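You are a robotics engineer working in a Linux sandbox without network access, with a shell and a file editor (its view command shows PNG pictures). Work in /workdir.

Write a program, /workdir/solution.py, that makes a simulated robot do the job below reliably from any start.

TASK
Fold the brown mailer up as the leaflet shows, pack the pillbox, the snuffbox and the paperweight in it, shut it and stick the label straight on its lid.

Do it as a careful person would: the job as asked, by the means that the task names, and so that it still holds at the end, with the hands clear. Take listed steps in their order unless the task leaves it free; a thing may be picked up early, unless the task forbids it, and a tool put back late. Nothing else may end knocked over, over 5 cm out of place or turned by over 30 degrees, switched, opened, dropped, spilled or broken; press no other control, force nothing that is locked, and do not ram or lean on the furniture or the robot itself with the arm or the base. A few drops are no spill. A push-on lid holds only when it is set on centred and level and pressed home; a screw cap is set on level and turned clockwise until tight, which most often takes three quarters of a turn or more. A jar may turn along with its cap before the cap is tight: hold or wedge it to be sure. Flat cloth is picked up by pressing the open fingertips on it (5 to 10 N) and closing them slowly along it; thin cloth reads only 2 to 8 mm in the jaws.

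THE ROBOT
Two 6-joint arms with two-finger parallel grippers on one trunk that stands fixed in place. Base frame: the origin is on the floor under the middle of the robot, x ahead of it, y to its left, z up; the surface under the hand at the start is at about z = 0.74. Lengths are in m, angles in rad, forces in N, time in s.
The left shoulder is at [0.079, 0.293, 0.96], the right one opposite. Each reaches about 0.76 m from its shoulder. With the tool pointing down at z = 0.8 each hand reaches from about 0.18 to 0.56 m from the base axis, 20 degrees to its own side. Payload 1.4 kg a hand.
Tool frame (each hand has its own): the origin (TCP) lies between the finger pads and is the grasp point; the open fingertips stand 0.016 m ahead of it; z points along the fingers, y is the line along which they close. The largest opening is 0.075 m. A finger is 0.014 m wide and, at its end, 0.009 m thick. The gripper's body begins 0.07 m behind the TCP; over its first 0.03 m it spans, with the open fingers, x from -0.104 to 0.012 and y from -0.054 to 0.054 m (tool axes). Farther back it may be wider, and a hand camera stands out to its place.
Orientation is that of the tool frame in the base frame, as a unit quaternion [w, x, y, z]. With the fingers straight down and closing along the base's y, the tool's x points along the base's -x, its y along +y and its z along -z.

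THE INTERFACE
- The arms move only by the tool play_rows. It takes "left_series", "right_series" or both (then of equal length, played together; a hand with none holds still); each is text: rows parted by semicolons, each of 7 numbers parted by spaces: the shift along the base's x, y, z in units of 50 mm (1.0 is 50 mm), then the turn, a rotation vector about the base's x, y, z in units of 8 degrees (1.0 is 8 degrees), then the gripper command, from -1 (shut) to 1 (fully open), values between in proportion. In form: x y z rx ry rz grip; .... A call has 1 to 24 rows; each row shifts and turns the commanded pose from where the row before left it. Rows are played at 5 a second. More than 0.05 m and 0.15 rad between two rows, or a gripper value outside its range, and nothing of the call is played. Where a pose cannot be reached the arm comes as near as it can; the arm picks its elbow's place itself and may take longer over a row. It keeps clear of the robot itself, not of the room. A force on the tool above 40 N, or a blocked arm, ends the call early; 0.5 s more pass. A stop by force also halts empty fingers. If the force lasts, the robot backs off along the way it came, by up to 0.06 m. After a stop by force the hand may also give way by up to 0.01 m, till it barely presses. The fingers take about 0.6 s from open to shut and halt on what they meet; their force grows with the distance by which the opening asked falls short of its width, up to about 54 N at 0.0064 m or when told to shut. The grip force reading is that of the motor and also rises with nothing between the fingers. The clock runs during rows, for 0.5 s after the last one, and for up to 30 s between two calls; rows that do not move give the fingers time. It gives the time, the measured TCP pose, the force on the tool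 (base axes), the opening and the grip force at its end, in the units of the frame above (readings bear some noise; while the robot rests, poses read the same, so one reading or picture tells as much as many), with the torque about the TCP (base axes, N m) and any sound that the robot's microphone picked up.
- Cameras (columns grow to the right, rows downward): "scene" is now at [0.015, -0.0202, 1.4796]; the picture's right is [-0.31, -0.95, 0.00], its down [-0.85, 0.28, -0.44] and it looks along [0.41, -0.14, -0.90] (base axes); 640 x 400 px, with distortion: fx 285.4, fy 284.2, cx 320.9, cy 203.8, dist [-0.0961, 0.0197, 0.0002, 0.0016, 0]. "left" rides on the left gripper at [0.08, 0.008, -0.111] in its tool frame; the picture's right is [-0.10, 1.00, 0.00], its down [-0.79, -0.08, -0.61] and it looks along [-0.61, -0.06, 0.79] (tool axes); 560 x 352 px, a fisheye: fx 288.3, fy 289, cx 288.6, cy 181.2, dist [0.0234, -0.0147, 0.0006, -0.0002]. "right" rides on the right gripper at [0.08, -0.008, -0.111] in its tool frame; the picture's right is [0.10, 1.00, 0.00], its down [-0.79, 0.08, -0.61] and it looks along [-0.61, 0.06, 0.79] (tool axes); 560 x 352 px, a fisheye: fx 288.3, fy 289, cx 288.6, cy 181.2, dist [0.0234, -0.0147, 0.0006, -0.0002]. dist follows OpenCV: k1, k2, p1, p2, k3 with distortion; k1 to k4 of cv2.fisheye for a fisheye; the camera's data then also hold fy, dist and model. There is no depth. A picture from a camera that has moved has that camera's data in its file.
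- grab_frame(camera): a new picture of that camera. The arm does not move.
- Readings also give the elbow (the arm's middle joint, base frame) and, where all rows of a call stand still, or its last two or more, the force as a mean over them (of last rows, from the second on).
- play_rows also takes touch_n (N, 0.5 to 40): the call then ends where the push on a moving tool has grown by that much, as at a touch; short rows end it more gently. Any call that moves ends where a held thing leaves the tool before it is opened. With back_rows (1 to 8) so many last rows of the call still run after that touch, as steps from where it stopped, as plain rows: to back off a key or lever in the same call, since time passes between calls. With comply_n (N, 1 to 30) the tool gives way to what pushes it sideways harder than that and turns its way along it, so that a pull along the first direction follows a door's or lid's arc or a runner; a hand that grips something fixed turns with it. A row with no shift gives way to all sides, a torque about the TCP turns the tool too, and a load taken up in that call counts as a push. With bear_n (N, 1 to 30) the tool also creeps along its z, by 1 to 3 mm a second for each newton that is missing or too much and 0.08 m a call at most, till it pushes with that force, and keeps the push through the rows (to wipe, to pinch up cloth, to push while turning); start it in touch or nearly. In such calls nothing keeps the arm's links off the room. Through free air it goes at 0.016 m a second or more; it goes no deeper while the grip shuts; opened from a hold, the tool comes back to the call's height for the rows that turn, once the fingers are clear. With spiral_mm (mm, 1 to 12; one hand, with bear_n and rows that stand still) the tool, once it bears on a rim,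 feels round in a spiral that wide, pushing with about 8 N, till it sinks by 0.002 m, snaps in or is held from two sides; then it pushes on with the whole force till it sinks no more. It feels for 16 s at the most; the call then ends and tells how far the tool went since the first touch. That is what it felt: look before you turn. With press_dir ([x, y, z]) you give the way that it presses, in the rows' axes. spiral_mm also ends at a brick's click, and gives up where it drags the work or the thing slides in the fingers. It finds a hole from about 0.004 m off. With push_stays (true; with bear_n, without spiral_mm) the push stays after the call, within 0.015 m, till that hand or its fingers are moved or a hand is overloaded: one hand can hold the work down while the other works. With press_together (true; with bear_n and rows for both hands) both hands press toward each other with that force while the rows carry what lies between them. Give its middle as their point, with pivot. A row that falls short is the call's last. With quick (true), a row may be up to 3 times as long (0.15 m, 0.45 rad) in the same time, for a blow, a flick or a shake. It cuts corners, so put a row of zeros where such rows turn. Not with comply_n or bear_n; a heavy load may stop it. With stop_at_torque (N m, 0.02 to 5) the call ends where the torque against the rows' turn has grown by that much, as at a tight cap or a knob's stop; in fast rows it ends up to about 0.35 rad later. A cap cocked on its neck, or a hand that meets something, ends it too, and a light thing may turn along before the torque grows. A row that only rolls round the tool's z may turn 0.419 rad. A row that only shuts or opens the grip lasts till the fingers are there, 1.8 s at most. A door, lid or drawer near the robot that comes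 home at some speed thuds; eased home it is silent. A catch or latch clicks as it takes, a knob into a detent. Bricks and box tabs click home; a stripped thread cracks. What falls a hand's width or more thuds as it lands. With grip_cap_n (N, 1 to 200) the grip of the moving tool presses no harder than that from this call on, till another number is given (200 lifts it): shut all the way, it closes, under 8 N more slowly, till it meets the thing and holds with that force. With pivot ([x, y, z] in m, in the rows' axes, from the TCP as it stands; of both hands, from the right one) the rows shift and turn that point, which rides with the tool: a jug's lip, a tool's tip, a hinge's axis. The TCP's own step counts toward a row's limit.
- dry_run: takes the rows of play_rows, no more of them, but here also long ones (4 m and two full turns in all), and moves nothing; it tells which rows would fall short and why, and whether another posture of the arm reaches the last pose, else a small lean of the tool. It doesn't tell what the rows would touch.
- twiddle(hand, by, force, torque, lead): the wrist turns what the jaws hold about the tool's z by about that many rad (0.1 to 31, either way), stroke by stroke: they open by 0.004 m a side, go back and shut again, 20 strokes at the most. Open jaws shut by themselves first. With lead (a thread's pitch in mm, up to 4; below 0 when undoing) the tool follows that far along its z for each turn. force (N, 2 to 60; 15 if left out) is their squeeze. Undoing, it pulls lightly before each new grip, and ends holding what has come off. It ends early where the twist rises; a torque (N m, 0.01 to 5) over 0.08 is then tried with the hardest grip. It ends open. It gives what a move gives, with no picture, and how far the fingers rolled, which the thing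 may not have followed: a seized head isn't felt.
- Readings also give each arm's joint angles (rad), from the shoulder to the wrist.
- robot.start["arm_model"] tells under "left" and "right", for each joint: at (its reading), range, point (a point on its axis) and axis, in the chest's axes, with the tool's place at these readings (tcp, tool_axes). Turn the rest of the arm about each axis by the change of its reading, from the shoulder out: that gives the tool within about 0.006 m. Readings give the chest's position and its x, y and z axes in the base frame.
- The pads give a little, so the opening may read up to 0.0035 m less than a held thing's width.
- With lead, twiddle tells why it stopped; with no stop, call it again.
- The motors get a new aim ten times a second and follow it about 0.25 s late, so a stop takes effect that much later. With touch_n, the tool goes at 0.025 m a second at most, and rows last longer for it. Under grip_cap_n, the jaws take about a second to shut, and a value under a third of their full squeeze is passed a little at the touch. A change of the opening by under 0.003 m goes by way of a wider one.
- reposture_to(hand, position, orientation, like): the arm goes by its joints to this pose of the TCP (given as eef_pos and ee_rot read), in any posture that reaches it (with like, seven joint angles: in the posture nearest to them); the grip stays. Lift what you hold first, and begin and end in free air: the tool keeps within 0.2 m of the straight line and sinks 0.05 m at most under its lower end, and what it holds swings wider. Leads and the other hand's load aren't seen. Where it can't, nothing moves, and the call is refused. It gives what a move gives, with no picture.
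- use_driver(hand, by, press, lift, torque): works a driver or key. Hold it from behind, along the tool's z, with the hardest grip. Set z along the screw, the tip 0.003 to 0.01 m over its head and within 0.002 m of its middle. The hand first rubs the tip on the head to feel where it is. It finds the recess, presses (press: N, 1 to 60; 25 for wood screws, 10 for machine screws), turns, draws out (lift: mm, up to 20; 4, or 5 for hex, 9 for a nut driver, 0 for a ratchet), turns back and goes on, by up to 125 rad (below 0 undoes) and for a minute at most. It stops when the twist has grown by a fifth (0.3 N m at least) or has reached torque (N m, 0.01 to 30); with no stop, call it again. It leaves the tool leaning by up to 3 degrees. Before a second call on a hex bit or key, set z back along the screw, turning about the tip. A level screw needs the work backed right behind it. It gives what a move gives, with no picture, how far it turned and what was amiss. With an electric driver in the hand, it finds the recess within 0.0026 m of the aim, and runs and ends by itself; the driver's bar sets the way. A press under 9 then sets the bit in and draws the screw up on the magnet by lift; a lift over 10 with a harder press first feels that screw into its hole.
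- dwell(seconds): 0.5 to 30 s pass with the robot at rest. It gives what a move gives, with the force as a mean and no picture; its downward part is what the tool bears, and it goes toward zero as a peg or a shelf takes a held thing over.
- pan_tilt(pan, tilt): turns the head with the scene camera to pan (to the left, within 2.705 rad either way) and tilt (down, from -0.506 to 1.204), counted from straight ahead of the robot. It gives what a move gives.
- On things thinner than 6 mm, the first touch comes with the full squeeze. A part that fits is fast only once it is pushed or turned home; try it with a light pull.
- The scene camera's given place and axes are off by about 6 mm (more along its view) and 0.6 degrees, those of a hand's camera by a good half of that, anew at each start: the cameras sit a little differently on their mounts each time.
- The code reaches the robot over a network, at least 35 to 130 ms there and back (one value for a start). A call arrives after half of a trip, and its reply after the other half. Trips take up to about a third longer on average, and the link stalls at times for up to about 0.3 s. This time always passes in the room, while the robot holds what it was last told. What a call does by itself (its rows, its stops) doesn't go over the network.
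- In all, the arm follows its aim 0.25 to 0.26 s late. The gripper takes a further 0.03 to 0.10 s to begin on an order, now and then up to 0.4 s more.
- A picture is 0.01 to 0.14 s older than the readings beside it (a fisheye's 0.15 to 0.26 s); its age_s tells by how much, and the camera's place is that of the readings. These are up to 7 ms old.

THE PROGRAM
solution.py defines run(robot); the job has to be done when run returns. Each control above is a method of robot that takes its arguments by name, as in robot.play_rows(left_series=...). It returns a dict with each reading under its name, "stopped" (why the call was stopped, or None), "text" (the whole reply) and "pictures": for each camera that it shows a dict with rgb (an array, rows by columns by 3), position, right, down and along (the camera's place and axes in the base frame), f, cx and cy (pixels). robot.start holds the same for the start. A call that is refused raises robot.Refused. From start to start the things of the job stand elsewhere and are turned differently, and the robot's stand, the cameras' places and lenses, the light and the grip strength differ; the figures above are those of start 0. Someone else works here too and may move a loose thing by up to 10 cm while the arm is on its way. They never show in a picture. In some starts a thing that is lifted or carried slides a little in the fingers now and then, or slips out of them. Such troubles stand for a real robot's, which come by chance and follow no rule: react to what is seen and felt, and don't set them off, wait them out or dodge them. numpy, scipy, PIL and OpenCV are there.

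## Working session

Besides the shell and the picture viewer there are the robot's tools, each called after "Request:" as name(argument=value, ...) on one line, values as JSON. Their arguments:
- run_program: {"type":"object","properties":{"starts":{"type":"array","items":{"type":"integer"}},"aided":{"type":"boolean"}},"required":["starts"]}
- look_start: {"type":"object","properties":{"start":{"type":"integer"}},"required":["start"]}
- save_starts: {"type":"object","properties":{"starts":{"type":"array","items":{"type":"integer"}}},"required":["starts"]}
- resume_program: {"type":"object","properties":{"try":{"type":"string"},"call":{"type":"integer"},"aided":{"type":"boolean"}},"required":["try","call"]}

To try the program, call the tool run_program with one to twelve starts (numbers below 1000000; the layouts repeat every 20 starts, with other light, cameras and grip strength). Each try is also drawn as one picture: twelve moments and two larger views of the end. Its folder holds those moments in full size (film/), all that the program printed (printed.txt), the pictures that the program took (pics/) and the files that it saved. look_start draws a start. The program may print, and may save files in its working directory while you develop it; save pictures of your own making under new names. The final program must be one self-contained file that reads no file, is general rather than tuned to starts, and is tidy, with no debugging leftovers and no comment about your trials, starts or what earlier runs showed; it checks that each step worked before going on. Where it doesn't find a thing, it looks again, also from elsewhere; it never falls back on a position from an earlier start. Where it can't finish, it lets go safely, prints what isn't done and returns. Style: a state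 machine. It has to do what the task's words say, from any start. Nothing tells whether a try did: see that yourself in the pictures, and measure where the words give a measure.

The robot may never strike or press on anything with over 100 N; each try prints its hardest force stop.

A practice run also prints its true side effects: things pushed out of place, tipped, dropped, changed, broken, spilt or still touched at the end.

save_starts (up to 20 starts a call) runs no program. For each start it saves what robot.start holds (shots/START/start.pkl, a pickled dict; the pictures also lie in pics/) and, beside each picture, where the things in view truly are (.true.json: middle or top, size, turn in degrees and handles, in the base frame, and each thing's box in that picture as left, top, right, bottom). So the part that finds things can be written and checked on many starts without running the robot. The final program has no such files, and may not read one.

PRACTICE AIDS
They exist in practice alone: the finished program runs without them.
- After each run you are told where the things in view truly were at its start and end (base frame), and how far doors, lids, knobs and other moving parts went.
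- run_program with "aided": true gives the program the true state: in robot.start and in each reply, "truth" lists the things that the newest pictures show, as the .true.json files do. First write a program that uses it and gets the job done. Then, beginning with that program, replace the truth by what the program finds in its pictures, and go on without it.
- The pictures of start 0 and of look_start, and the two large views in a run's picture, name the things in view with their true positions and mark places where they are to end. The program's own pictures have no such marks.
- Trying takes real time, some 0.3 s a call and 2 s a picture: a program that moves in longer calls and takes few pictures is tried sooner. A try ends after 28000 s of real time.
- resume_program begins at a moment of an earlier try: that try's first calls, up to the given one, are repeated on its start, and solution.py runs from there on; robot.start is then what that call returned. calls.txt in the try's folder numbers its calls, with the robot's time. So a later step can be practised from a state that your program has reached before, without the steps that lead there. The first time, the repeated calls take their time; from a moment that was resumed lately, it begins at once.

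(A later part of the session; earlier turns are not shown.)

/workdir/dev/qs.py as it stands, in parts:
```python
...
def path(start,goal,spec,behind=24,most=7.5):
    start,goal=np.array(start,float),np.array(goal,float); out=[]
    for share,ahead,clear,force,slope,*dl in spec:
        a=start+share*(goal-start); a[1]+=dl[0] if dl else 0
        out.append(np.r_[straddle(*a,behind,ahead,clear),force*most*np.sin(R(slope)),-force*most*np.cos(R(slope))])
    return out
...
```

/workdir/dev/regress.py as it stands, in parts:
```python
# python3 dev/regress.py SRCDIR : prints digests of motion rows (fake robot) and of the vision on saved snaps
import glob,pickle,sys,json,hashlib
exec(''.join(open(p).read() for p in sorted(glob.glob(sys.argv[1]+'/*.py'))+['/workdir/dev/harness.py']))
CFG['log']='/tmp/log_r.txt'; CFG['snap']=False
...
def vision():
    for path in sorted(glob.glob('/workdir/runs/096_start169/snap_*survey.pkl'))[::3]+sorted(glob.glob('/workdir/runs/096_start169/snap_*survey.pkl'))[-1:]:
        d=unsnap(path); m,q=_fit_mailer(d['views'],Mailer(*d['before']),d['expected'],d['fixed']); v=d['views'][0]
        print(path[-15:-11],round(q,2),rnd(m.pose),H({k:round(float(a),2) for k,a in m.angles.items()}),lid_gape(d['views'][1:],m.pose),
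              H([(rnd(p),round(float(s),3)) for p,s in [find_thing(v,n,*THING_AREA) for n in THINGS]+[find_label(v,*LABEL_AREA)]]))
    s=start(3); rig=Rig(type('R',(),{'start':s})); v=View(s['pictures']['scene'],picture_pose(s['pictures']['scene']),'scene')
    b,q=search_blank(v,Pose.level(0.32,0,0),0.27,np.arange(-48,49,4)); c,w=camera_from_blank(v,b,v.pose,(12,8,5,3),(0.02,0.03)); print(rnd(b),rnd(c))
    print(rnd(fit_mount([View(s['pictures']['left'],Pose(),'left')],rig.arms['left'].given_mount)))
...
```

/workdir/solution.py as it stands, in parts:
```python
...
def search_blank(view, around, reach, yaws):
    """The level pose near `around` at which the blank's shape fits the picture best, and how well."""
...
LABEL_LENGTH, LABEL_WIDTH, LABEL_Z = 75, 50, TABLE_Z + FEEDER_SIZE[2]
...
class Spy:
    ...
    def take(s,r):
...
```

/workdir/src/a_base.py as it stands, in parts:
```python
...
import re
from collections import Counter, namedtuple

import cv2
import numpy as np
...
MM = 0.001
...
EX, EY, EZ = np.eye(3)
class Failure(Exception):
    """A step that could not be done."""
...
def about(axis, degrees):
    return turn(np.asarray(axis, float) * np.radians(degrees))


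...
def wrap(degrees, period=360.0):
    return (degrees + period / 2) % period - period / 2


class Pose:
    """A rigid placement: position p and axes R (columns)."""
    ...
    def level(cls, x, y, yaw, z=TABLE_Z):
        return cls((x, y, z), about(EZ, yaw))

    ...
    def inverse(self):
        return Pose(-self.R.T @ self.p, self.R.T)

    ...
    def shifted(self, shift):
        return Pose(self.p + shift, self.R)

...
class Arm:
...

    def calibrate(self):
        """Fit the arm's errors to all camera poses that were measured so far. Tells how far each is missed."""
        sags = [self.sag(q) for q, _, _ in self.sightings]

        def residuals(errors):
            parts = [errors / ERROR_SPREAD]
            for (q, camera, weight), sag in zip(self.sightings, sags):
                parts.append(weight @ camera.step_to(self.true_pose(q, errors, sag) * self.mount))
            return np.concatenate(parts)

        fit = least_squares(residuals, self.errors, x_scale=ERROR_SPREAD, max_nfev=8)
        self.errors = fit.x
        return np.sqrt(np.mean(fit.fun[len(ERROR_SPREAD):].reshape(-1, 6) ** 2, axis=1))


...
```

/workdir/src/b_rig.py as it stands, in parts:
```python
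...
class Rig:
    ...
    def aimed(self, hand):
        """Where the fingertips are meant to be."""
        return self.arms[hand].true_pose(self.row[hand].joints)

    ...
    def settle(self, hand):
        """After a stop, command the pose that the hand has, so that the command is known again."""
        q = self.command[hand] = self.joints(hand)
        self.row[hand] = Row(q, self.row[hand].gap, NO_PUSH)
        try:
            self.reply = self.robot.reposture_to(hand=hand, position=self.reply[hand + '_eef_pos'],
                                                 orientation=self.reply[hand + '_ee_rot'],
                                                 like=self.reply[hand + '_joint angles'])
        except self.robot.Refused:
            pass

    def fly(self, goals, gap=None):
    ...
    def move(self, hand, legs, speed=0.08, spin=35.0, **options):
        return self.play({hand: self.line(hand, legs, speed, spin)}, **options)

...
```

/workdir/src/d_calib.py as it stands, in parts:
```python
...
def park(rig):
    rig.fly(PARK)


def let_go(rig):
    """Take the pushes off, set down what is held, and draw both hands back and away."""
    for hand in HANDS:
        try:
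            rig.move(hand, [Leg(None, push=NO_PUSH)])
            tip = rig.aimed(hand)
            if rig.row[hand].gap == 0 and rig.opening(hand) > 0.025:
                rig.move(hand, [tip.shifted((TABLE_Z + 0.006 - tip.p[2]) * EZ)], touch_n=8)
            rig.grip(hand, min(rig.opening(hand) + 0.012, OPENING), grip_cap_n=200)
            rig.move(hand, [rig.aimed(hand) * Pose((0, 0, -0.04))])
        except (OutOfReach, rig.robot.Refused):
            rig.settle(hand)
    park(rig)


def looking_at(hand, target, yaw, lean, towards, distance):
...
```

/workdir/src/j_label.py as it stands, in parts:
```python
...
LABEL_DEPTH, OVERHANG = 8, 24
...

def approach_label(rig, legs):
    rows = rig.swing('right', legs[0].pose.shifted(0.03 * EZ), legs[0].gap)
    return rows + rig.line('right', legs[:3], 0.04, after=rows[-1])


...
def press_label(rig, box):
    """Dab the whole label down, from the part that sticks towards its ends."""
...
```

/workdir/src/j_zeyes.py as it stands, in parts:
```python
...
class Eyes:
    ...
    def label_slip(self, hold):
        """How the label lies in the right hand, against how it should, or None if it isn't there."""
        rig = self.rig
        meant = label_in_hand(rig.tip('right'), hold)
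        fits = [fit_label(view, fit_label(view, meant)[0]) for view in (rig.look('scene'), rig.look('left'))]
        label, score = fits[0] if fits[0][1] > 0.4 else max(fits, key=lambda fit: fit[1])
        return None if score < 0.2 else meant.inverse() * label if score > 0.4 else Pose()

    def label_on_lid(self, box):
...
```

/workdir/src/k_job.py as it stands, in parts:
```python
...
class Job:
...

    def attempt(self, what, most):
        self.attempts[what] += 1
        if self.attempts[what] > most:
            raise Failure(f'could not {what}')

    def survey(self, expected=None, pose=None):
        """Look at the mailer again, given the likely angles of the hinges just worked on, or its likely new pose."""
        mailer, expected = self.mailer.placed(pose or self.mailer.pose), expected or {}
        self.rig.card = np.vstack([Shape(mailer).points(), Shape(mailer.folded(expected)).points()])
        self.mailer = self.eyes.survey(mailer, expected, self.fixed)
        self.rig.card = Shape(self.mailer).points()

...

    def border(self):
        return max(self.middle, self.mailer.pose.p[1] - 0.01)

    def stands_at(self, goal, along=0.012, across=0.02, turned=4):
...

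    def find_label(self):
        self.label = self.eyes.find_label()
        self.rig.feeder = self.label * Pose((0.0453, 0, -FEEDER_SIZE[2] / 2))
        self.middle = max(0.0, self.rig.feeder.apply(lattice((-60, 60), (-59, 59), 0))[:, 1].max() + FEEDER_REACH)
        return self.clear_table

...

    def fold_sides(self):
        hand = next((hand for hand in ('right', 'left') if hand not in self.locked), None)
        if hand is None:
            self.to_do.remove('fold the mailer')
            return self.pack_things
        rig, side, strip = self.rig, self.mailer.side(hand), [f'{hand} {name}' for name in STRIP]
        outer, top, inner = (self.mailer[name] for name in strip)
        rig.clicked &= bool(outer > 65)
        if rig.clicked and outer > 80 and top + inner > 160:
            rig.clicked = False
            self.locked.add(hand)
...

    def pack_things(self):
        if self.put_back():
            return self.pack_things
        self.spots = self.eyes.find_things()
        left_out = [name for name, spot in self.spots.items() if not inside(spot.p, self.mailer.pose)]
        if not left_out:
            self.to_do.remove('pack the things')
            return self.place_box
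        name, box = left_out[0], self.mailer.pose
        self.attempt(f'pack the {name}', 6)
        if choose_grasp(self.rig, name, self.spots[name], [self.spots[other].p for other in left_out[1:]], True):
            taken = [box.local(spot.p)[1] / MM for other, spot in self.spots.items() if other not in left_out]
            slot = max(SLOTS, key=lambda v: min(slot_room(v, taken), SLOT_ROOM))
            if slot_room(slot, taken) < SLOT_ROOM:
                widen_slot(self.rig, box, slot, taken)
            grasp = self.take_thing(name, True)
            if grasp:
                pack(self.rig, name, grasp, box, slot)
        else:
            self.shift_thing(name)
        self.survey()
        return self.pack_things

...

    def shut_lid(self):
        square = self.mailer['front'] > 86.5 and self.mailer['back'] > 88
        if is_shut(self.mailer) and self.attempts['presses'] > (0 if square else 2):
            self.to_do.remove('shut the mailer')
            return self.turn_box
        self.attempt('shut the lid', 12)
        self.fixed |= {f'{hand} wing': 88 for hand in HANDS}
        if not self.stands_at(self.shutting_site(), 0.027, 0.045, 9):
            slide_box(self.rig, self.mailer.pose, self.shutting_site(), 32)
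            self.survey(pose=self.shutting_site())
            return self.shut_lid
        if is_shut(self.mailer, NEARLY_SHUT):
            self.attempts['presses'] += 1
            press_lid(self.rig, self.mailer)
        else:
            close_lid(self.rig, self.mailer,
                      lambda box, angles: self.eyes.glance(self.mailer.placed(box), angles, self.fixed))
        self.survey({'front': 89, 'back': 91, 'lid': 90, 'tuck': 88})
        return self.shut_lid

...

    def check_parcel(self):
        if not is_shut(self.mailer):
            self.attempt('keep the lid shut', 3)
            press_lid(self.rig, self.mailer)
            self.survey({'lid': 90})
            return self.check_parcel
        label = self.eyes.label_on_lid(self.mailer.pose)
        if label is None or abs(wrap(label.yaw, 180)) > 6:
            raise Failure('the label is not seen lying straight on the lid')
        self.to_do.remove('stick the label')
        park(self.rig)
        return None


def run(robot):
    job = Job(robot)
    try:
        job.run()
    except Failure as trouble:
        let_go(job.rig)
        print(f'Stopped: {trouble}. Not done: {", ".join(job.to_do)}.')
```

```bash
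cd /workdir; cat > /tmp/tidy3.py <<'E'
import sys; sys.path.insert(0,'/workdir/dev'); from sub import sub
sub('dev/regress.py',("b,q=search_blank(v,Pose.level(0.32,0,0),0.27,np.arange(-48,49,4));","b=search_blank(v,Pose.level(0.32,0,0),0.27,np.arange(-48,49,4)); b=b[0] if isinstance(b,tuple) else b;"))
sub('src/j_label.py',
('''def approach_label(rig, legs):''','''def sure_slip(slip):
    """A label's slip as it was seen, less the part of its shift that may be the camera's own error."""
    jaws = Pose((LABEL_DEPTH - LABEL_LENGTH / 2) * MM * EX)
    only_turned = jaws * Pose(R=slip.R) * jaws.inverse()
    return slip.shifted(-np.clip(slip.p - only_turned.p, -0.007, 0.007))


def approach_label(rig, legs):'''))
sub('src/j_zeyes.py',
('''        return None if score < 0.2 else meant.inverse() * label if score > 0.4 else Pose()
''','''        if score < 0.2:
            return None
        return sure_slip(meant.inverse() * label) if score > 0.4 else Pose()
'''))
sub('src/k_job.py',
('''        if label is None or abs(wrap(label.yaw, 180)) > 6:
            raise Failure('the label is not seen lying straight on the lid')
''','''        if label is None or abs(wrap(label.yaw, 180)) > 6:
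            self.attempt('see the label lie straight on the lid', 1)
            press_label(self.rig, self.mailer.pose)
            self.survey()
            return self.check_parcel
'''),
('''    except Failure as trouble:
        let_go(job.rig)
        print(f'Stopped: {trouble}. Not done: {", ".join(job.to_do)}.')
''','''    except (Failure, ValueError, robot.Refused) as trouble:
        print(f'Stopped: {trouble}. Not done: {", ".join(job.to_do)}.')
        let_go(job.rig)
    else:
        print('The mailer is folded, packed, shut and labelled.')
'''),
('''    def attempt(self, what, most):
''','''    def attempt(self, what, most):
        """Count one more try at something, and give up after the most that it may take."""
'''),
('''    def border(self):
''','''    def border(self):
        """The y beyond which the mailer is not worked on."""
'''),
('''    def calibrate(self):
''','''    def calibrate(self):
        """Calibrate each hand by the flat blank, anew if that has moved meanwhile."""
'''),
('''    def find_label(self):
''','''    def find_label(self):
        """Find the label on its feeder, and choose a site for the folding that keeps the hands clear of that."""
'''),
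('''    def fold_sides(self):
''','''    def fold_sides(self):
        """Take a side wall one step on: kink it, raise it, or roll it in till its tab clicks."""
'''),
('''    def pack_things(self):
''','''    def pack_things(self):
        """Pack the next thing that is seen outside the box, or first set it where it can be grasped for that."""
'''),
('''    def shut_lid(self):
''','''    def shut_lid(self):
        """Close the lid, and press it home till the walls stand square."""
'''),
('''    def check_parcel(self):
''','''    def check_parcel(self):
        """See that the lid is still shut and that the label lies straight on it."""
'''),
)
sub('src/d_calib.py',
('''            rig.move(hand, [rig.aimed(hand) * Pose((0, 0, -0.04))])
        except (OutOfReach, rig.robot.Refused):
            rig.settle(hand)
    park(rig)
''','''            rig.move(hand, [rig.aimed(hand) * Pose((0, 0, -0.04))])
        except (OutOfReach, rig.robot.Refused):
            rig.settle(hand)
    with suppress(OutOfReach, rig.robot.Refused):
        park(rig)
'''))
sub('src/a_base.py',("from collections import Counter, namedtuple\n","from collections import Counter, namedtuple\nfrom contextlib import suppress\n"))
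sub('src/b_rig.py',('''        try:
            self.reply = self.robot.reposture_to(''','''        with suppress(self.robot.Refused):
            self.reply = self.robot.reposture_to('''),('''        except self.robot.Refused:
            pass
''',''))
E
python3 /tmp/tidy3.py; python3 dev/regress.py src > /tmp/reg_new.txt; diff <(tr ' ' '\n' < /tmp/reg_old.txt) <(tr ' ' '\n' < /tmp/reg_new.txt) && echo SAME; python3 dev/build.py; awk 'length>120' solution.py; wc solution.py; grep -n "#" solution.py | cut -c1-140; grep -n -i "truth\|open(\|print(\|trial\|debug" solution.py; python3 - <<'E'
exec(open('/workdir/solution.py').read())
for s in [(-0.8,-5.0,-10.3),(-7.8,9.0,1.3),(-3.5,-1,-0.2),(-15,0,0)]:
    r=sure_slip(Pose((s[0]*MM,s[1]*MM,0),about(EZ,s[2]))); print(s,(r.p/MM).round(1),round(r.yaw,1))
E
```

```text
SAME
  2596  16065 128803 solution.py
32:# ---------------------------------------------------------------- geometry
114:# -------------------------------------------------------------------- arms
123:# An arm's errors: shift and turn of its base, the offset of each joint, shift and turn of its hand.
256:# ----------------------------------------------------------------- cameras
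377:# ------------------------------------------------------------------ motion
627:# -------------------------------------------------------------- the mailer
629:# The mailer's frame lies under the middle of its floor: u towards the lid, v to the left, z up.
699:# ---------------------------------------------------------- the flat blank
795:# ------------------------------------------------- the mailer in pictures
1009:# ------------------------------------------------------------- calibration
1067:# ------------------------------------------------------------ basic moves
1194:# ------------------------------------------------- front and back walls
1347:# ------------------------------------------------------ ears and side walls
1377:# Each stop: the strip's angle, how much its bending shortens it, the push towards its hinge, the hand's lean.
1382:# Each stop: the arguments of roll_leg.
1503:# ------------------------------------------------------------------ the lid
1511:# Each stop: the arguments of astride.
1714:# --------------------------------------- things and label in pictures
1752:# The height of each thing's coloured top, and the half sizes that it fills and that it stays within (mm).
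1818:# ---------------------------------------------------------- things to pack
1951:# ---------------------------------------------------------------- the label
1956:# Each stop: how far the jaws are along the label's place, and how high over it.
2063:# ------------------------------------------------------------------ looking
2205:# -------------------------------------------------------- the state machine
2283:    # ------------------------------------------------------- getting ready
2360:    # --------------------------------------------------------------- folding
2460:    # --------------------------------------------------------------- packing
2486:    # -------------------------------------------------------------- shutting
2534:    # ------------------------------------------------------------- labelling
2593:        print(f'Stopped: {trouble}. Not done: {", ".join(job.to_do)}.')
2596:        print('The mailer is folded, packed, shut and labelled.')
(-0.8, -5.0, -10.3) [-0.5 -5.3  0. ] -10.3
(-7.8, 9.0, 1.3) [-0.8  2.   0. ] 1.3
(-3.5, -1, -0.2) [-0.  -0.1  0. ] -0.2
(-15, 0, 0) [-8.  0.  0.] 0.0
```

```bash
cd /workdir; cp -r src dev/src_097; cp solution.py dev/solution_097.py; df -h /workdir | tail -1
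```

```text
/dev/vda        252G   12G   70G  15% /
```

Request:
run_program(starts=[1001,1003,1005,1008,1011,1013,1015,1019,1012,1000,1004,1007], aided=false)

```text
start 1001: the program ran to its end; ended at 1041 s after 528 calls; force stops 0; side effects: none; picture: runs/097_start1001/film.png
truly, at the start (base frame, m): brown mailer middle [0.332, 0.015, 0.741], turned -101.0 degrees; pillbox middle [0.419, 0.37, 0.751], turned -180.0 degrees; brown mailer inside top [0.336, 0.014, 0.743], turned -101.0 degrees; snuffbox middle [0.407, 0.28, 0.751], turned 41.0 degrees; paperweight middle [0.547, 0.294, 0.751], turned 164.0 degrees; label middle [0.478, -0.236, 0.815], turned -115.0 degrees; brown mailer front wall middle [0.254, 0.03, 0.741], turned to 0.0 degrees (shut 90.0, open 0.0); brown mailer right front ear middle [0.234, -0.086, 0.741], turned to -0.0 degrees (shut 90.0, open 0.0); brown mailer right outer wall middle [0.308, -0.109, 0.741], turned to -0.0 degrees (shut 90.0, open 0.0); brown mailer right wall top middle [0.303, -0.139, 0.741], turned to -0.0 degrees (shut 90.0, open 0.0); brown mailer right inner wall middle [0.297, -0.169, 0.741], turned to 0.0 degrees (shut 90.0, open 0.0); brown mailer right back ear middle [0.386, -0.115, 0.741], turned to 0.0 degrees (shut 90.0, open 0.0); brown mailer back wall middle [0.41, 0.0, 0.741], turned to -0.0 degrees (shut 90.0, open 0.0); brown mailer left front ear middle [0.277, 0.145, 0.741], turned to -0.0 degrees (shut 90.0, open 0.0); brown mailer left inner wall middle [0.366, 0.199, 0.741], turned to -0.0 degrees (shut 90.0, open 0.0); brown mailer left wall top middle [0.361, 0.169, 0.741], turned to -0.0 degrees (shut 90.0, open 0.0)
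truly, at the end (base frame, m): label middle [0.428, -0.024, 0.796], turned -58.0 degrees; label feeder middle [0.519, -0.256, 0.777], turned -115.0 degrees; brown mailer left wall top middle [0.367, 0.08, 0.797], turned to 81.4 degrees (shut 90.0, open 0.0); brown mailer left outer wall middle [0.365, 0.083, 0.769], turned to 89.5 degrees (shut 90.0, open 0.0); brown mailer left inner wall middle [0.369, 0.077, 0.771], turned to 97.7 degrees (shut 90.0, open 0.0); brown mailer left lid wing middle [0.371, 0.074, 0.774], turned to 88.9 degrees (shut 90.0, open 0.0); brown mailer right wall top middle [0.463, -0.084, 0.797], turned to 88.8 degrees (shut 90.0, open 0.0); brown mailer right outer wall middle [0.464, -0.087, 0.769], turned to 89.5 degrees (shut 90.0, open 0.0); brown mailer right lid wing middle [0.459, -0.077, 0.774], turned to 88.9 degrees (shut 90.0, open 0.0); brown mailer right inner wall middle [0.461, -0.081, 0.77], turned to 90.5 degrees (shut 90.0, open 0.0)
truly, parts that move: brown mailer front wall turns from 90 (shut) to 0 (open) degrees: 0 at the start, 0 to 147.6 on the way, 89 at the end; brown mailer right front ear turns from 90 (shut) to 0 (open) degrees: -0 at the start, -26.3 to 143.9 on the way, 89.4 at the end; brown mailer right outer wall turns from 90 (shut) to 0 (open) degrees: -0 at the start, -0.1 to 90.7 on the way, 89.5 at the end; brown mailer right wall top turns from 90 (shut) to 0 (open) degrees: -0 at the start, -0.6 to 98.9 on the way, 88.8 at the end; brown mailer right inner wall turns from 90 (shut) to 0 (open) degrees: 0 at the start, 0 to 110.9 on the way, 90.5 at the end; brown mailer right back ear turns from 90 (shut) to 0 (open) degrees: 0 at the start, -42.6 to 150.2 on the way, 89.4 at the end; brown mailer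 back wall turns from 90 (shut) to 0 (open) degrees: -0 at the start, -0 to 150.6 on the way, 91.4 at the end; brown mailer left front ear turns from 90 (shut) to 0 (open) degrees: -0 at the start, -26.3 to 153.3 on the way, 89.4 at the end
The mailer is folded, packed, shut and labelled.

start 1003: the program ran to its end; ended at 1049 s after 523 calls; force stops 3, the hardest at 40 N; side effects: none; picture: runs/097_start1003/film.png
truly, at the start (base frame, m): brown mailer middle [0.41, -0.106, 0.741], turned -65.0 degrees; pillbox middle [0.456, 0.249, 0.751], turned -122.0 degrees; brown mailer inside top [0.414, -0.104, 0.743], turned -65.0 degrees; snuffbox middle [0.718, 0.213, 0.751], turned 43.0 degrees; paperweight middle [0.605, 0.156, 0.751], turned -146.0 degrees; label middle [0.408, -0.481, 0.815], turned -69.0 degrees; brown mailer front wall middle [0.338, -0.139, 0.741], turned to 0.0 degrees (shut 90.0, open 0.0); brown mailer left front ear middle [0.291, -0.032, 0.741], turned to -0.0 degrees (shut 90.0, open 0.0); brown mailer right front ear middle [0.388, -0.245, 0.741], turned to -0.0 degrees (shut 90.0, open 0.0); brown mailer left outer wall middle [0.357, 0.008, 0.741], turned to -0.0 degrees (shut 90.0, open 0.0); brown mailer left wall top middle [0.345, 0.037, 0.741], turned to -0.0 degrees (shut 90.0, open 0.0); brown mailer right outer wall middle [0.463, -0.221, 0.741], turned to -0.0 degrees (shut 90.0, open 0.0); brown mailer back wall middle [0.482, -0.073, 0.741], turned to -0.0 degrees (shut 90.0, open 0.0); brown mailer left inner wall middle [0.332, 0.064, 0.741], turned to -0.0 degrees (shut 90.0, open 0.0); brown mailer left back ear middle [0.432, 0.033, 0.741], turned to 0.0 degrees (shut 90.0, open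 0.0); brown mailer right wall top middle [0.475, -0.249, 0.741], turned to -0.0 degrees (shut 90.0, open 0.0)
truly, at the end (base frame, m): label middle [0.428, -0.035, 0.796], turned -61.0 degrees; label feeder middle [0.451, -0.465, 0.777], turned -69.0 degrees; brown mailer left wall top middle [0.367, 0.071, 0.797], turned to 80.8 degrees (shut 90.0, open 0.0); brown mailer left outer wall middle [0.366, 0.074, 0.769], turned to 89.6 degrees (shut 90.0, open 0.0); brown mailer left inner wall middle [0.369, 0.068, 0.771], turned to 98.4 degrees (shut 90.0, open 0.0); brown mailer left lid wing middle [0.372, 0.065, 0.774], turned to 88.9 degrees (shut 90.0, open 0.0); brown mailer right wall top middle [0.457, -0.097, 0.797], turned to 86.8 degrees (shut 90.0, open 0.0); brown mailer right outer wall middle [0.459, -0.099, 0.769], turned to 89.5 degrees (shut 90.0, open 0.0); brown mailer right inner wall middle [0.455, -0.093, 0.77], turned to 92.4 degrees (shut 90.0, open 0.0)
truly, parts that move: brown mailer front wall turns from 90 (shut) to 0 (open) degrees: 0 at the start, 0 to 146.7 on the way, 89 at the end; brown mailer left front ear turns from 90 (shut) to 0 (open) degrees: -0 at the start, -23.6 to 157.4 on the way, 89.4 at the end; brown mailer right front ear turns from 90 (shut) to 0 (open) degrees: -0 at the start, -23.6 to 156.9 on the way, 89.4 at the end; brown mailer left outer wall turns from 90 (shut) to 0 (open) degrees: -0 at the start, -0.1 to 90.5 on the way, 89.6 at the end; brown mailer left wall top turns from 90 (shut) to 0 (open) degrees: -0 at the start, -1.1 to 99.2 on the way, 80.8 at the end; brown mailer right outer wall turns from 90 (shut) to 0 (open) degrees: -0 at the start, -0 to 90.6 on the way, 89.5 at the end; brown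 mailer back wall turns from 90 (shut) to 0 (open) degrees: -0 at the start, -0 to 152.9 on the way, 91.4 at the end; brown mailer left inner wall turns from 90 (shut) to 0 (open) degrees: -0 at the start, -0 to 109.8 on the way, 98.4 at the end
The mailer is folded, packed, shut and labelled.

start 1005: the program ran to its end; ended at 1025 s after 515 calls; force stops 2, the hardest at 40 N; side effects: none; picture: runs/097_start1005/film.png
truly, at the start (base frame, m): brown mailer middle [0.257, -0.151, 0.741], turned -115.0 degrees; pillbox middle [0.526, 0.141, 0.751], turned 35.0 degrees; brown mailer inside top [0.26, -0.153, 0.743], turned -115.0 degrees; snuffbox middle [0.26, 0.148, 0.751], turned 128.0 degrees; paperweight middle [0.482, 0.062, 0.751], turned 169.0 degrees; label middle [0.345, -0.448, 0.815], turned -75.0 degrees; brown mailer right back ear middle [0.278, -0.29, 0.741], turned to 0.0 degrees (shut 90.0, open 0.0); brown mailer back wall middle [0.329, -0.184, 0.741], turned to -0.0 degrees (shut 90.0, open 0.0); brown mailer right lid wing middle [0.354, -0.314, 0.741], turned to 0.0 degrees (shut 90.0, open 0.0); brown mailer lid middle [0.399, -0.217, 0.741], turned to -0.0 degrees (shut 90.0, open 0.0); brown mailer right outer wall middle [0.204, -0.265, 0.741], turned to -0.0 degrees (shut 90.0, open 0.0); brown mailer right wall top middle [0.191, -0.293, 0.741], turned to -0.0 degrees (shut 90.0, open 0.0); brown mailer right inner wall middle [0.178, -0.32, 0.741], turned to 0.0 degrees (shut 90.0, open 0.0); brown mailer tuck flap middle [0.466, -0.248, 0.741], turned to -0.0 degrees (shut 90.0, open 0.0); label feeder middle [0.389, -0.436, 0.777], turned -75.0 degrees; brown mailer right front ear middle [0.137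, -0.225, 0.741], turned to -0.0 degrees (shut 90.0, open 0.0)
truly, at the end (base frame, m): label middle [0.426, -0.027, 0.796], turned -62.0 degrees; label feeder middle [0.389, -0.437, 0.777], turned -75.0 degrees; brown mailer left wall top middle [0.367, 0.078, 0.797], turned to 84.7 degrees (shut 90.0, open 0.0); brown mailer left outer wall middle [0.365, 0.081, 0.769], turned to 89.5 degrees (shut 90.0, open 0.0); brown mailer left inner wall middle [0.369, 0.075, 0.77], turned to 94.5 degrees (shut 90.0, open 0.0); brown mailer left lid wing middle [0.371, 0.072, 0.774], turned to 88.9 degrees (shut 90.0, open 0.0); brown mailer right wall top middle [0.459, -0.088, 0.797], turned to 82.2 degrees (shut 90.0, open 0.0); brown mailer right outer wall middle [0.46, -0.091, 0.769], turned to 89.5 degrees (shut 90.0, open 0.0); brown mailer right inner wall middle [0.457, -0.085, 0.771], turned to 97.0 degrees (shut 90.0, open 0.0)
truly, parts that move: brown mailer right back ear turns from 90 (shut) to 0 (open) degrees: 0 at the start, -46.6 to 149.1 on the way, 89.5 at the end; brown mailer back wall turns from 90 (shut) to 0 (open) degrees: -0 at the start, -0 to 151.7 on the way, 91.4 at the end; brown mailer right lid wing turns from 90 (shut) to 0 (open) degrees: 0 at the start, -0.7 to 143.4 on the way, 88.9 at the end; brown mailer lid turns from 90 (shut) to 0 (open) degrees: -0 at the start, -1.8 to 91.7 on the way, 91.3 at the end; brown mailer right outer wall turns from 90 (shut) to 0 (open) degrees: -0 at the start, -0 to 90.6 on the way, 89.5 at the end; brown mailer right wall top turns from 90 (shut) to 0 (open) degrees: -0 at the start, -0.4 to 99.4 on the way, 82.2 at the end; brown mailer right inner wall turns from 90 (shut) to 0 (open) degrees: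 0 at the start, 0 to 109.9 on the way, 97 at the end; brown mailer tuck flap turns from 90 (shut) to 0 (open) degrees: -0 at the start, -15.9 to 126.8 on the way, 88.3 at the end
The mailer is folded, packed, shut and labelled.

start 1008: the program ran to its end; ended at 1032 s after 526 calls; force stops 2, the hardest at 40 N; side effects: none; picture: runs/097_start1008/film.png
truly, at the start (base frame, m): brown mailer middle [0.278, -0.121, 0.741], turned -88.0 degrees; pillbox middle [0.503, 0.223, 0.751], turned 82.0 degrees; brown mailer inside top [0.282, -0.121, 0.743], turned -88.0 degrees; snuffbox middle [0.347, 0.216, 0.751], turned 85.0 degrees; paperweight middle [0.428, 0.123, 0.751], turned 178.0 degrees; label middle [0.48, -0.33, 0.815], turned -111.0 degrees; brown mailer back wall middle [0.357, -0.119, 0.741], turned to -0.0 degrees (shut 90.0, open 0.0); brown mailer left inner wall middle [0.273, 0.066, 0.741], turned to 0.0 degrees (shut 90.0, open 0.0); brown mailer left wall top middle [0.274, 0.036, 0.741], turned to -0.0 degrees (shut 90.0, open 0.0); brown mailer front wall middle [0.199, -0.123, 0.741], turned to -0.0 degrees (shut 90.0, open 0.0); brown mailer left outer wall middle [0.275, 0.005, 0.741], turned to -0.0 degrees (shut 90.0, open 0.0); brown mailer left back ear middle [0.353, -0.002, 0.741], turned to 0.0 degrees (shut 90.0, open 0.0); brown mailer right back ear middle [0.359, -0.236, 0.741], turned to 0.0 degrees (shut 90.0, open 0.0); brown mailer right outer wall middle [0.282, -0.247, 0.741], turned to -0.0 degrees (shut 90.0, open 0.0); brown mailer lid middle [0.435, -0.117, 0.741], turned to -0.0 degrees (shut 90.0, open 0.0); brown mailer right wall top middle [0.282, -0.278, 0.741], turned to 0.0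 degrees (shut 90.0, open 0.0)
truly, at the end (base frame, m): label middle [0.435, -0.022, 0.796], turned -61.0 degrees; label feeder middle [0.523, -0.346, 0.777], turned -111.0 degrees; brown mailer left wall top middle [0.378, 0.082, 0.797], turned to 87.5 degrees (shut 90.0, open 0.0); brown mailer left outer wall middle [0.376, 0.085, 0.769], turned to 89.5 degrees (shut 90.0, open 0.0); brown mailer left inner wall middle [0.38, 0.079, 0.77], turned to 91.7 degrees (shut 90.0, open 0.0); brown mailer left lid wing middle [0.382, 0.076, 0.774], turned to 88.9 degrees (shut 90.0, open 0.0); brown mailer right wall top middle [0.471, -0.084, 0.797], turned to 87.7 degrees (shut 90.0, open 0.0); brown mailer right outer wall middle [0.473, -0.087, 0.769], turned to 89.5 degrees (shut 90.0, open 0.0); brown mailer right inner wall middle [0.469, -0.08, 0.77], turned to 91.6 degrees (shut 90.0, open 0.0); brown mailer right lid wing middle [0.468, -0.077, 0.774], turned to 88.9 degrees (shut 90.0, open 0.0)
truly, parts that move: brown mailer back wall turns from 90 (shut) to 0 (open) degrees: -0 at the start, -0 to 151.3 on the way, 91.4 at the end; brown mailer left inner wall turns from 90 (shut) to 0 (open) degrees: 0 at the start, 0 to 103.9 on the way, 91.7 at the end; brown mailer left wall top turns from 90 (shut) to 0 (open) degrees: -0 at the start, -0.7 to 99.3 on the way, 87.5 at the end; brown mailer front wall turns from 90 (shut) to 0 (open) degrees: -0 at the start, -0 to 146.9 on the way, 89 at the end; brown mailer left outer wall turns from 90 (shut) to 0 (open) degrees: -0 at the start, -0.1 to 90.6 on the way, 89.5 at the end; brown mailer left back ear turns from 90 (shut) to 0 (open) degrees: 0 at the start, -47.3 to 154.5 on the way, 89.4 at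 the end; brown mailer right back ear turns from 90 (shut) to 0 (open) degrees: 0 at the start, -45.7 to 145.5 on the way, 89.4 at the end; brown mailer right outer wall turns from 90 (shut) to 0 (open) degrees: -0 at the start, -0 to 90.5 on the way, 89.5 at the end
The mailer is folded, packed, shut and labelled.

start 1011: the program ran to its end; ended at 1071 s after 532 calls; force stops 1, the hardest at 40 N; side effects: none; picture: runs/097_start1011/film.png
truly, at the start (base frame, m): brown mailer middle [0.383, -0.094, 0.741], turned -122.0 degrees; pillbox middle [0.321, 0.127, 0.751], turned -168.0 degrees; brown mailer inside top [0.386, -0.096, 0.743], turned -122.0 degrees; snuffbox middle [0.396, 0.172, 0.751], turned 95.0 degrees; paperweight middle [0.553, 0.097, 0.751], turned 103.0 degrees; label middle [0.454, -0.501, 0.815], turned -68.0 degrees; brown mailer right back ear middle [0.386, -0.234, 0.741], turned to 0.0 degrees (shut 90.0, open 0.0); brown mailer right wall top middle [0.299, -0.227, 0.741], turned to -0.0 degrees (shut 90.0, open 0.0); brown mailer right outer wall middle [0.316, -0.201, 0.741], turned to -0.0 degrees (shut 90.0, open 0.0); brown mailer right inner wall middle [0.283, -0.252, 0.741], turned to 0.0 degrees (shut 90.0, open 0.0); brown mailer right lid wing middle [0.459, -0.268, 0.741], turned to 0.0 degrees (shut 90.0, open 0.0); brown mailer left front ear middle [0.379, 0.047, 0.741], turned to -0.0 degrees (shut 90.0, open 0.0); brown mailer right front ear middle [0.255, -0.152, 0.741], turned to -0.0 degrees (shut 90.0, open 0.0); brown mailer back wall middle [0.45, -0.136, 0.741], turned to -0.0 degrees (shut 90.0, open 0.0); brown mailer lid middle [0.515, -0.177, 0.741], turned to -0.0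 degrees (shut 90.0, open 0.0); brown mailer front wall middle [0.316, -0.052, 0.741], turned to 0.0 degrees (shut 90.0, open 0.0)
truly, at the end (base frame, m): label middle [0.418, -0.019, 0.796], turned -60.0 degrees; label feeder middle [0.496, -0.483, 0.777], turned -67.0 degrees; brown mailer left wall top middle [0.358, 0.087, 0.797], turned to 88.1 degrees (shut 90.0, open 0.0); brown mailer left outer wall middle [0.356, 0.09, 0.769], turned to 89.5 degrees (shut 90.0, open 0.0); brown mailer left inner wall middle [0.36, 0.083, 0.77], turned to 91.1 degrees (shut 90.0, open 0.0); brown mailer left lid wing middle [0.362, 0.08, 0.774], turned to 88.9 degrees (shut 90.0, open 0.0); brown mailer right wall top middle [0.452, -0.079, 0.797], turned to 84.8 degrees (shut 90.0, open 0.0); brown mailer right outer wall middle [0.453, -0.082, 0.769], turned to 89.5 degrees (shut 90.0, open 0.0); brown mailer right inner wall middle [0.45, -0.076, 0.77], turned to 94.4 degrees (shut 90.0, open 0.0)
truly, parts that move: brown mailer right back ear turns from 90 (shut) to 0 (open) degrees: 0 at the start, -49.5 to 154 on the way, 89.4 at the end; brown mailer right wall top turns from 90 (shut) to 0 (open) degrees: -0 at the start, -0.6 to 99.4 on the way, 84.8 at the end; brown mailer right outer wall turns from 90 (shut) to 0 (open) degrees: -0 at the start, -0 to 90.5 on the way, 89.5 at the end; brown mailer right inner wall turns from 90 (shut) to 0 (open) degrees: 0 at the start, 0 to 108.4 on the way, 94.4 at the end; brown mailer right lid wing turns from 90 (shut) to 0 (open) degrees: 0 at the start, -0.5 to 144.2 on the way, 88.9 at the end; brown mailer left front ear turns from 90 (shut) to 0 (open) degrees: -0 at the start, -26.6 to 156 on the way, 89.4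 at the end; brown mailer right front ear turns from 90 (shut) to 0 (open) degrees: -0 at the start, -26.6 to 156.2 on the way, 89.4 at the end; brown mailer back wall turns from 90 (shut) to 0 (open) degrees: -0 at the start, -0 to 152.1 on the way, 91.4 at the end
The mailer is folded, packed, shut and labelled.

start 1013: the program ran to its end; ended at 1073 s after 554 calls; force stops 2, the hardest at 40 N; side effects: none; picture: runs/097_start1013/film.png
truly, at the start (base frame, m): brown mailer middle [0.31, 0.014, 0.741], turned -106.0 degrees; pillbox middle [0.23, 0.329, 0.751], turned -107.0 degrees; brown mailer inside top [0.314, 0.013, 0.743], turned -106.0 degrees; snuffbox middle [0.422, 0.371, 0.751], turned -162.0 degrees; paperweight middle [0.48, 0.26, 0.751], turned -49.0 degrees; label middle [0.393, -0.31, 0.815], turned -72.0 degrees; brown mailer right outer wall middle [0.276, -0.108, 0.741], turned to -0.0 degrees (shut 90.0, open 0.0); brown mailer front wall middle [0.235, 0.035, 0.741], turned to 0.0 degrees (shut 90.0, open 0.0); brown mailer right front ear middle [0.204, -0.078, 0.741], turned to -0.0 degrees (shut 90.0, open 0.0); brown mailer right wall top middle [0.268, -0.137, 0.741], turned to -0.0 degrees (shut 90.0, open 0.0); brown mailer back wall middle [0.387, -0.008, 0.741], turned to -0.0 degrees (shut 90.0, open 0.0); brown mailer right back ear middle [0.353, -0.12, 0.741], turned to 0.0 degrees (shut 90.0, open 0.0); brown mailer right inner wall middle [0.26, -0.166, 0.741], turned to 0.0 degrees (shut 90.0, open 0.0); brown mailer left outer wall middle [0.345, 0.135, 0.741], turned to -0.0 degrees (shut 90.0, open 0.0); brown mailer left front ear middle [0.268, 0.148, 0.741], turned to -0.0 degrees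 (shut 90.0, open 0.0); brown mailer lid middle [0.461, -0.029, 0.741], turned to -0.0 degrees (shut 90.0, open 0.0)
truly, at the end (base frame, m): label middle [0.431, -0.034, 0.796], turned -63.0 degrees; label feeder middle [0.436, -0.296, 0.777], turned -72.0 degrees; brown mailer left wall top middle [0.371, 0.072, 0.797], turned to 87.1 degrees (shut 90.0, open 0.0); brown mailer left outer wall middle [0.369, 0.074, 0.769], turned to 89.5 degrees (shut 90.0, open 0.0); brown mailer left inner wall middle [0.372, 0.068, 0.77], turned to 92.2 degrees (shut 90.0, open 0.0); brown mailer left lid wing middle [0.375, 0.065, 0.774], turned to 88.9 degrees (shut 90.0, open 0.0); brown mailer right wall top middle [0.464, -0.094, 0.797], turned to 87.2 degrees (shut 90.0, open 0.0); brown mailer right outer wall middle [0.466, -0.097, 0.769], turned to 89.5 degrees (shut 90.0, open 0.0); brown mailer right inner wall middle [0.462, -0.091, 0.77], turned to 92.1 degrees (shut 90.0, open 0.0); brown mailer right lid wing middle [0.461, -0.087, 0.774], turned to 88.9 degrees (shut 90.0, open 0.0)
truly, parts that move: brown mailer right outer wall turns from 90 (shut) to 0 (open) degrees: -0 at the start, -0.2 to 90.5 on the way, 89.5 at the end; brown mailer front wall turns from 90 (shut) to 0 (open) degrees: 0 at the start, 0 to 146.2 on the way, 89 at the end; brown mailer right front ear turns from 90 (shut) to 0 (open) degrees: -0 at the start, -22.1 to 148.3 on the way, 89.4 at the end; brown mailer right wall top turns from 90 (shut) to 0 (open) degrees: -0 at the start, -0.4 to 99.2 on the way, 87.2 at the end; brown mailer back wall turns from 90 (shut) to 0 (open) degrees: -0 at the start, -0 to 127.3 on the way, 91.4 at the end; brown mailer right back ear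 turns from 90 (shut) to 0 (open) degrees: 0 at the start, -43.5 to 148.5 on the way, 89.4 at the end; brown mailer right inner wall turns from 90 (shut) to 0 (open) degrees: 0 at the start, 0 to 110.2 on the way, 92.1 at the end; brown mailer left outer wall turns from 90 (shut) to 0 (open) degrees: -0 at the start, -0.1 to 90.6 on the way, 89.5 at the end
The mailer is folded, packed, shut and labelled.

start 1015: the program ran to its end; ended at 1013 s after 515 calls; force stops 1, the hardest at 40 N; side effects: none; picture: runs/097_start1015/film.png
truly, at the start (base frame, m): brown mailer middle [0.38, -0.159, 0.741], turned -89.0 degrees; pillbox middle [0.337, 0.266, 0.751], turned -116.0 degrees; brown mailer inside top [0.384, -0.159, 0.743], turned -89.0 degrees; snuffbox middle [0.332, 0.126, 0.751], turned -69.0 degrees; paperweight middle [0.482, 0.071, 0.751], turned 167.0 degrees; label middle [0.494, -0.409, 0.815], turned -79.0 degrees; brown mailer right front ear middle [0.305, -0.278, 0.741], turned to -0.0 degrees (shut 90.0, open 0.0); brown mailer front wall middle [0.302, -0.161, 0.741], turned to 0.0 degrees (shut 90.0, open 0.0); brown mailer left inner wall middle [0.377, 0.028, 0.741], turned to -0.0 degrees (shut 90.0, open 0.0); brown mailer right outer wall middle [0.383, -0.285, 0.741], turned to -0.0 degrees (shut 90.0, open 0.0); brown mailer left wall top middle [0.377, -0.002, 0.741], turned to -0.0 degrees (shut 90.0, open 0.0); brown mailer right wall top middle [0.384, -0.316, 0.741], turned to -0.0 degrees (shut 90.0, open 0.0); brown mailer left front ear middle [0.3, -0.043, 0.741], turned to -0.0 degrees (shut 90.0, open 0.0); brown mailer left outer wall middle [0.378, -0.033, 0.741], turned to -0.0 degrees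 (shut 90.0, open 0.0); brown mailer right inner wall middle [0.384, -0.346, 0.741], turned to 0.0 degrees (shut 90.0, open 0.0); brown mailer right back ear middle [0.461, -0.275, 0.741], turned to 0.0 degrees (shut 90.0, open 0.0)
truly, at the end (base frame, m): label middle [0.434, -0.014, 0.796], turned -62.0 degrees; label feeder middle [0.538, -0.401, 0.777], turned -79.0 degrees; brown mailer left wall top middle [0.377, 0.091, 0.797], turned to 84.1 degrees (shut 90.0, open 0.0); brown mailer left outer wall middle [0.375, 0.094, 0.769], turned to 89.5 degrees (shut 90.0, open 0.0); brown mailer left inner wall middle [0.379, 0.088, 0.771], turned to 95.1 degrees (shut 90.0, open 0.0); brown mailer left lid wing middle [0.381, 0.085, 0.774], turned to 88.9 degrees (shut 90.0, open 0.0); brown mailer right wall top middle [0.469, -0.075, 0.797], turned to 82.8 degrees (shut 90.0, open 0.0); brown mailer right outer wall middle [0.471, -0.078, 0.769], turned to 89.5 degrees (shut 90.0, open 0.0); brown mailer right inner wall middle [0.467, -0.072, 0.771], turned to 96.4 degrees (shut 90.0, open 0.0)
truly, parts that move: brown mailer right front ear turns from 90 (shut) to 0 (open) degrees: -0 at the start, -26.3 to 149.7 on the way, 89.4 at the end; brown mailer front wall turns from 90 (shut) to 0 (open) degrees: 0 at the start, 0 to 147.6 on the way, 88.9 at the end; brown mailer left inner wall turns from 90 (shut) to 0 (open) degrees: -0 at the start, -0.6 to 110.6 on the way, 95.1 at the end; brown mailer right outer wall turns from 90 (shut) to 0 (open) degrees: -0 at the start, -0 to 90.5 on the way, 89.5 at the end; brown mailer left wall top turns from 90 (shut) to 0 (open) degrees: -0 at the start, -0.8 to 99.5 on the way, 84.1 at the end; brown mailer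 right wall top turns from 90 (shut) to 0 (open) degrees: -0 at the start, -0.6 to 98 on the way, 82.8 at the end; brown mailer left front ear turns from 90 (shut) to 0 (open) degrees: -0 at the start, -26.3 to 152 on the way, 89.4 at the end; brown mailer left outer wall turns from 90 (shut) to 0 (open) degrees: -0 at the start, -0.1 to 90.6 on the way, 89.5 at the end
The mailer is folded, packed, shut and labelled.

start 1019: the program ran to its end; ended at 886 s after 484 calls; force stops 0; side effects: none; picture: runs/097_start1019/film.png
truly, at the start (base frame, m): brown mailer middle [0.318, -0.082, 0.741], turned -81.0 degrees; pillbox middle [0.286, 0.268, 0.751], turned -89.0 degrees; brown mailer inside top [0.322, -0.081, 0.743], turned -81.0 degrees; snuffbox middle [0.509, 0.176, 0.751], turned -7.0 degrees; paperweight middle [0.353, 0.28, 0.751], turned 43.0 degrees; label middle [0.326, -0.406, 0.815], turned -80.0 degrees; brown mailer front wall middle [0.24, -0.094, 0.741], turned to 0.0 degrees (shut 90.0, open 0.0); brown mailer right outer wall middle [0.337, -0.206, 0.741], turned to -0.0 degrees (shut 90.0, open 0.0); brown mailer back wall middle [0.396, -0.07, 0.741], turned to -0.0 degrees (shut 90.0, open 0.0); brown mailer right front ear middle [0.259, -0.21, 0.741], turned to -0.0 degrees (shut 90.0, open 0.0); brown mailer right back ear middle [0.413, -0.186, 0.741], turned to 0.0 degrees (shut 90.0, open 0.0); brown mailer right wall top middle [0.342, -0.237, 0.741], turned to -0.0 degrees (shut 90.0, open 0.0); brown mailer right inner wall middle [0.347, -0.267, 0.741], turned to 0.0 degrees (shut 90.0, open 0.0); brown mailer left inner wall middle [0.289, 0.103, 0.741], turned to -0.0 degrees (shut 90.0, open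 0.0); brown mailer left wall top middle [0.294, 0.073, 0.741], turned to -0.0 degrees (shut 90.0, open 0.0); brown mailer left outer wall middle [0.299, 0.043, 0.741], turned to -0.0 degrees (shut 90.0, open 0.0)
truly, at the end (base frame, m): brown mailer middle [0.43, 0.016, 0.741], turned -95.0 degrees; pillbox middle [0.398, 0.323, 0.751], turned -44.0 degrees; brown mailer inside top [0.434, 0.016, 0.743], turned -95.0 degrees; snuffbox middle [0.546, 0.322, 0.751], turned 76.0 degrees; paperweight middle [0.468, 0.322, 0.751], turned 28.0 degrees; label middle [0.326, -0.406, 0.815], turned -80.0 degrees; label feeder middle [0.371, -0.398, 0.777], turned -80.0 degrees; brown mailer left inner wall middle [0.446, 0.202, 0.742], turned to -0.0 degrees (shut 90.0, open 0.0); brown mailer right wall top middle [0.419, -0.126, 0.78], turned to 38.3 degrees (shut 90.0, open 0.0); brown mailer left wall top middle [0.443, 0.172, 0.742], turned to 0.1 degrees (shut 90.0, open 0.0); brown mailer left front ear middle [0.407, 0.113, 0.77], turned to 89.3 degrees (shut 90.0, open 0.0); brown mailer right inner wall middle [0.42, -0.102, 0.794], turned to 77.1 degrees (shut 90.0, open 0.0); brown mailer left outer wall middle [0.441, 0.141, 0.742], turned to 0.1 degrees (shut 90.0, open 0.0); brown mailer left lid wing middle [0.503, 0.117, 0.846], turned to 0.3 degrees (shut 90.0, open 0.0); brown mailer right lid wing middle [0.468, -0.083, 0.847], turned to 64.4 degrees (shut 90.0, open 0.0); brown mailer right outer wall middle [0.42, -0.104, 0.759], turned to 39.0 degrees (shut 90.0, open 0.0)
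truly, parts that move: brown mailer front wall turns from 90 (shut) to 0 (open) degrees: 0 at the start, 0 to 145.7 on the way, 84.6 at the end; brown mailer right outer wall turns from 90 (shut) to 0 (open) degrees: -0 at the start, -0 to 94 on the way, 39 at the end; brown mailer back wall turns from 90 (shut) to 0 (open) degrees: -0 at the start, -0 to 154.2 on the way, 79.1 at the end; brown mailer right front ear turns from 90 (shut) to 0 (open) degrees: -0 at the start, -20.8 to 156.1 on the way, 90.8 at the end; brown mailer right back ear turns from 90 (shut) to 0 (open) degrees: 0 at the start, -49.7 to 150.5 on the way, 76.6 at the end; brown mailer right wall top turns from 90 (shut) to 0 (open) degrees: -0 at the start, -0.4 to 109.5 on the way, 38.3 at the end; brown mailer right inner wall turns from 90 (shut) to 0 (open) degrees: 0 at the start, -4.4 to 124.1 on the way, 77.1 at the end; brown mailer left inner wall turns from 90 (shut) to 0 (open) degrees: -0 at the start, -1.3 to 0.8 on the way, -0 at the end
Stopped: could not roll in the right wall. Not done: fold the mailer, pack the things, shut the mailer, stick the label.

start 1012: the program ran to its end; ended at 1012 s after 516 calls; force stops 1, the hardest at 40 N; side effects: none; picture: runs/097_start1012/film.png
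truly, at the start (base frame, m): brown mailer middle [0.285, 0.063, 0.741], turned -117.0 degrees; pillbox middle [0.279, 0.43, 0.751], turned 85.0 degrees; brown mailer inside top [0.289, 0.061, 0.743], turned -117.0 degrees; snuffbox middle [0.295, 0.307, 0.751], turned -13.0 degrees; paperweight middle [0.383, 0.391, 0.751], turned -144.0 degrees; label middle [0.251, -0.25, 0.815], turned -125.0 degrees; brown mailer right outer wall middle [0.228, -0.049, 0.741], turned to -0.0 degrees (shut 90.0, open 0.0); brown mailer right back ear middle [0.301, -0.076, 0.741], turned to 0.0 degrees (shut 90.0, open 0.0); brown mailer back wall middle [0.356, 0.027, 0.741], turned to -0.0 degrees (shut 90.0, open 0.0); brown mailer right wall top middle [0.214, -0.076, 0.741], turned to -0.0 degrees (shut 90.0, open 0.0); brown mailer right front ear middle [0.163, -0.006, 0.741], turned to -0.0 degrees (shut 90.0, open 0.0); brown mailer front wall middle [0.215, 0.099, 0.741], turned to 0.0 degrees (shut 90.0, open 0.0); brown mailer right inner wall middle [0.2, -0.103, 0.741], turned to 0.0 degrees (shut 90.0, open 0.0); brown mailer left inner wall middle [0.37, 0.23, 0.741], turned to -0.0 degrees (shut 90.0, open 0.0); brown mailer right lid wing middle [0.376, -0.103, 0.741], turned to 0.0 degrees (shut 90.0, open 0.0); brown mailer lid middle [0.425, -0.008, 0.741], turned to -0.0 degrees (shut 90.0, open 0.0)
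truly, at the end (base frame, m): label middle [0.445, -0.029, 0.796], turned -60.0 degrees; label feeder middle [0.288, -0.276, 0.777], turned -125.0 degrees; brown mailer left wall top middle [0.381, 0.077, 0.797], turned to 82.8 degrees (shut 90.0, open 0.0); brown mailer left outer wall middle [0.379, 0.08, 0.769], turned to 89.5 degrees (shut 90.0, open 0.0); brown mailer left inner wall middle [0.383, 0.074, 0.771], turned to 96.4 degrees (shut 90.0, open 0.0); brown mailer left lid wing middle [0.385, 0.071, 0.774], turned to 88.9 degrees (shut 90.0, open 0.0); brown mailer right wall top middle [0.477, -0.087, 0.797], turned to 81.9 degrees (shut 90.0, open 0.0); brown mailer right outer wall middle [0.479, -0.09, 0.769], turned to 89.5 degrees (shut 90.0, open 0.0); brown mailer right inner wall middle [0.475, -0.084, 0.771], turned to 97.2 degrees (shut 90.0, open 0.0)
truly, parts that move: brown mailer right outer wall turns from 90 (shut) to 0 (open) degrees: -0 at the start, -0 to 90.5 on the way, 89.5 at the end; brown mailer right back ear turns from 90 (shut) to 0 (open) degrees: 0 at the start, -41.9 to 146.9 on the way, 89.5 at the end; brown mailer back wall turns from 90 (shut) to 0 (open) degrees: -0 at the start, -0 to 150.3 on the way, 91.4 at the end; brown mailer right wall top turns from 90 (shut) to 0 (open) degrees: -0 at the start, -0.5 to 99 on the way, 81.9 at the end; brown mailer right front ear turns from 90 (shut) to 0 (open) degrees: -0 at the start, -24.2 to 149.7 on the way, 89.4 at the end; brown mailer front wall turns from 90 (shut) to 0 (open) degrees: 0 at the start, 0 to 146.9 on the way, 89 at the end; brown mailer right inner wall turns from 90 (shut) to 0 (open) degrees: 0 at the start, 0 to 110.5 on the way, 97.2 at the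 end; brown mailer left inner wall turns from 90 (shut) to 0 (open) degrees: -0 at the start, -0 to 110.5 on the way, 96.4 at the end
The mailer is folded, packed, shut and labelled.

start 1000: the program ran to its end; ended at 1104 s after 547 calls; force stops 3, the hardest at 40 N; side effects: none; picture: runs/097_start1000/film.png
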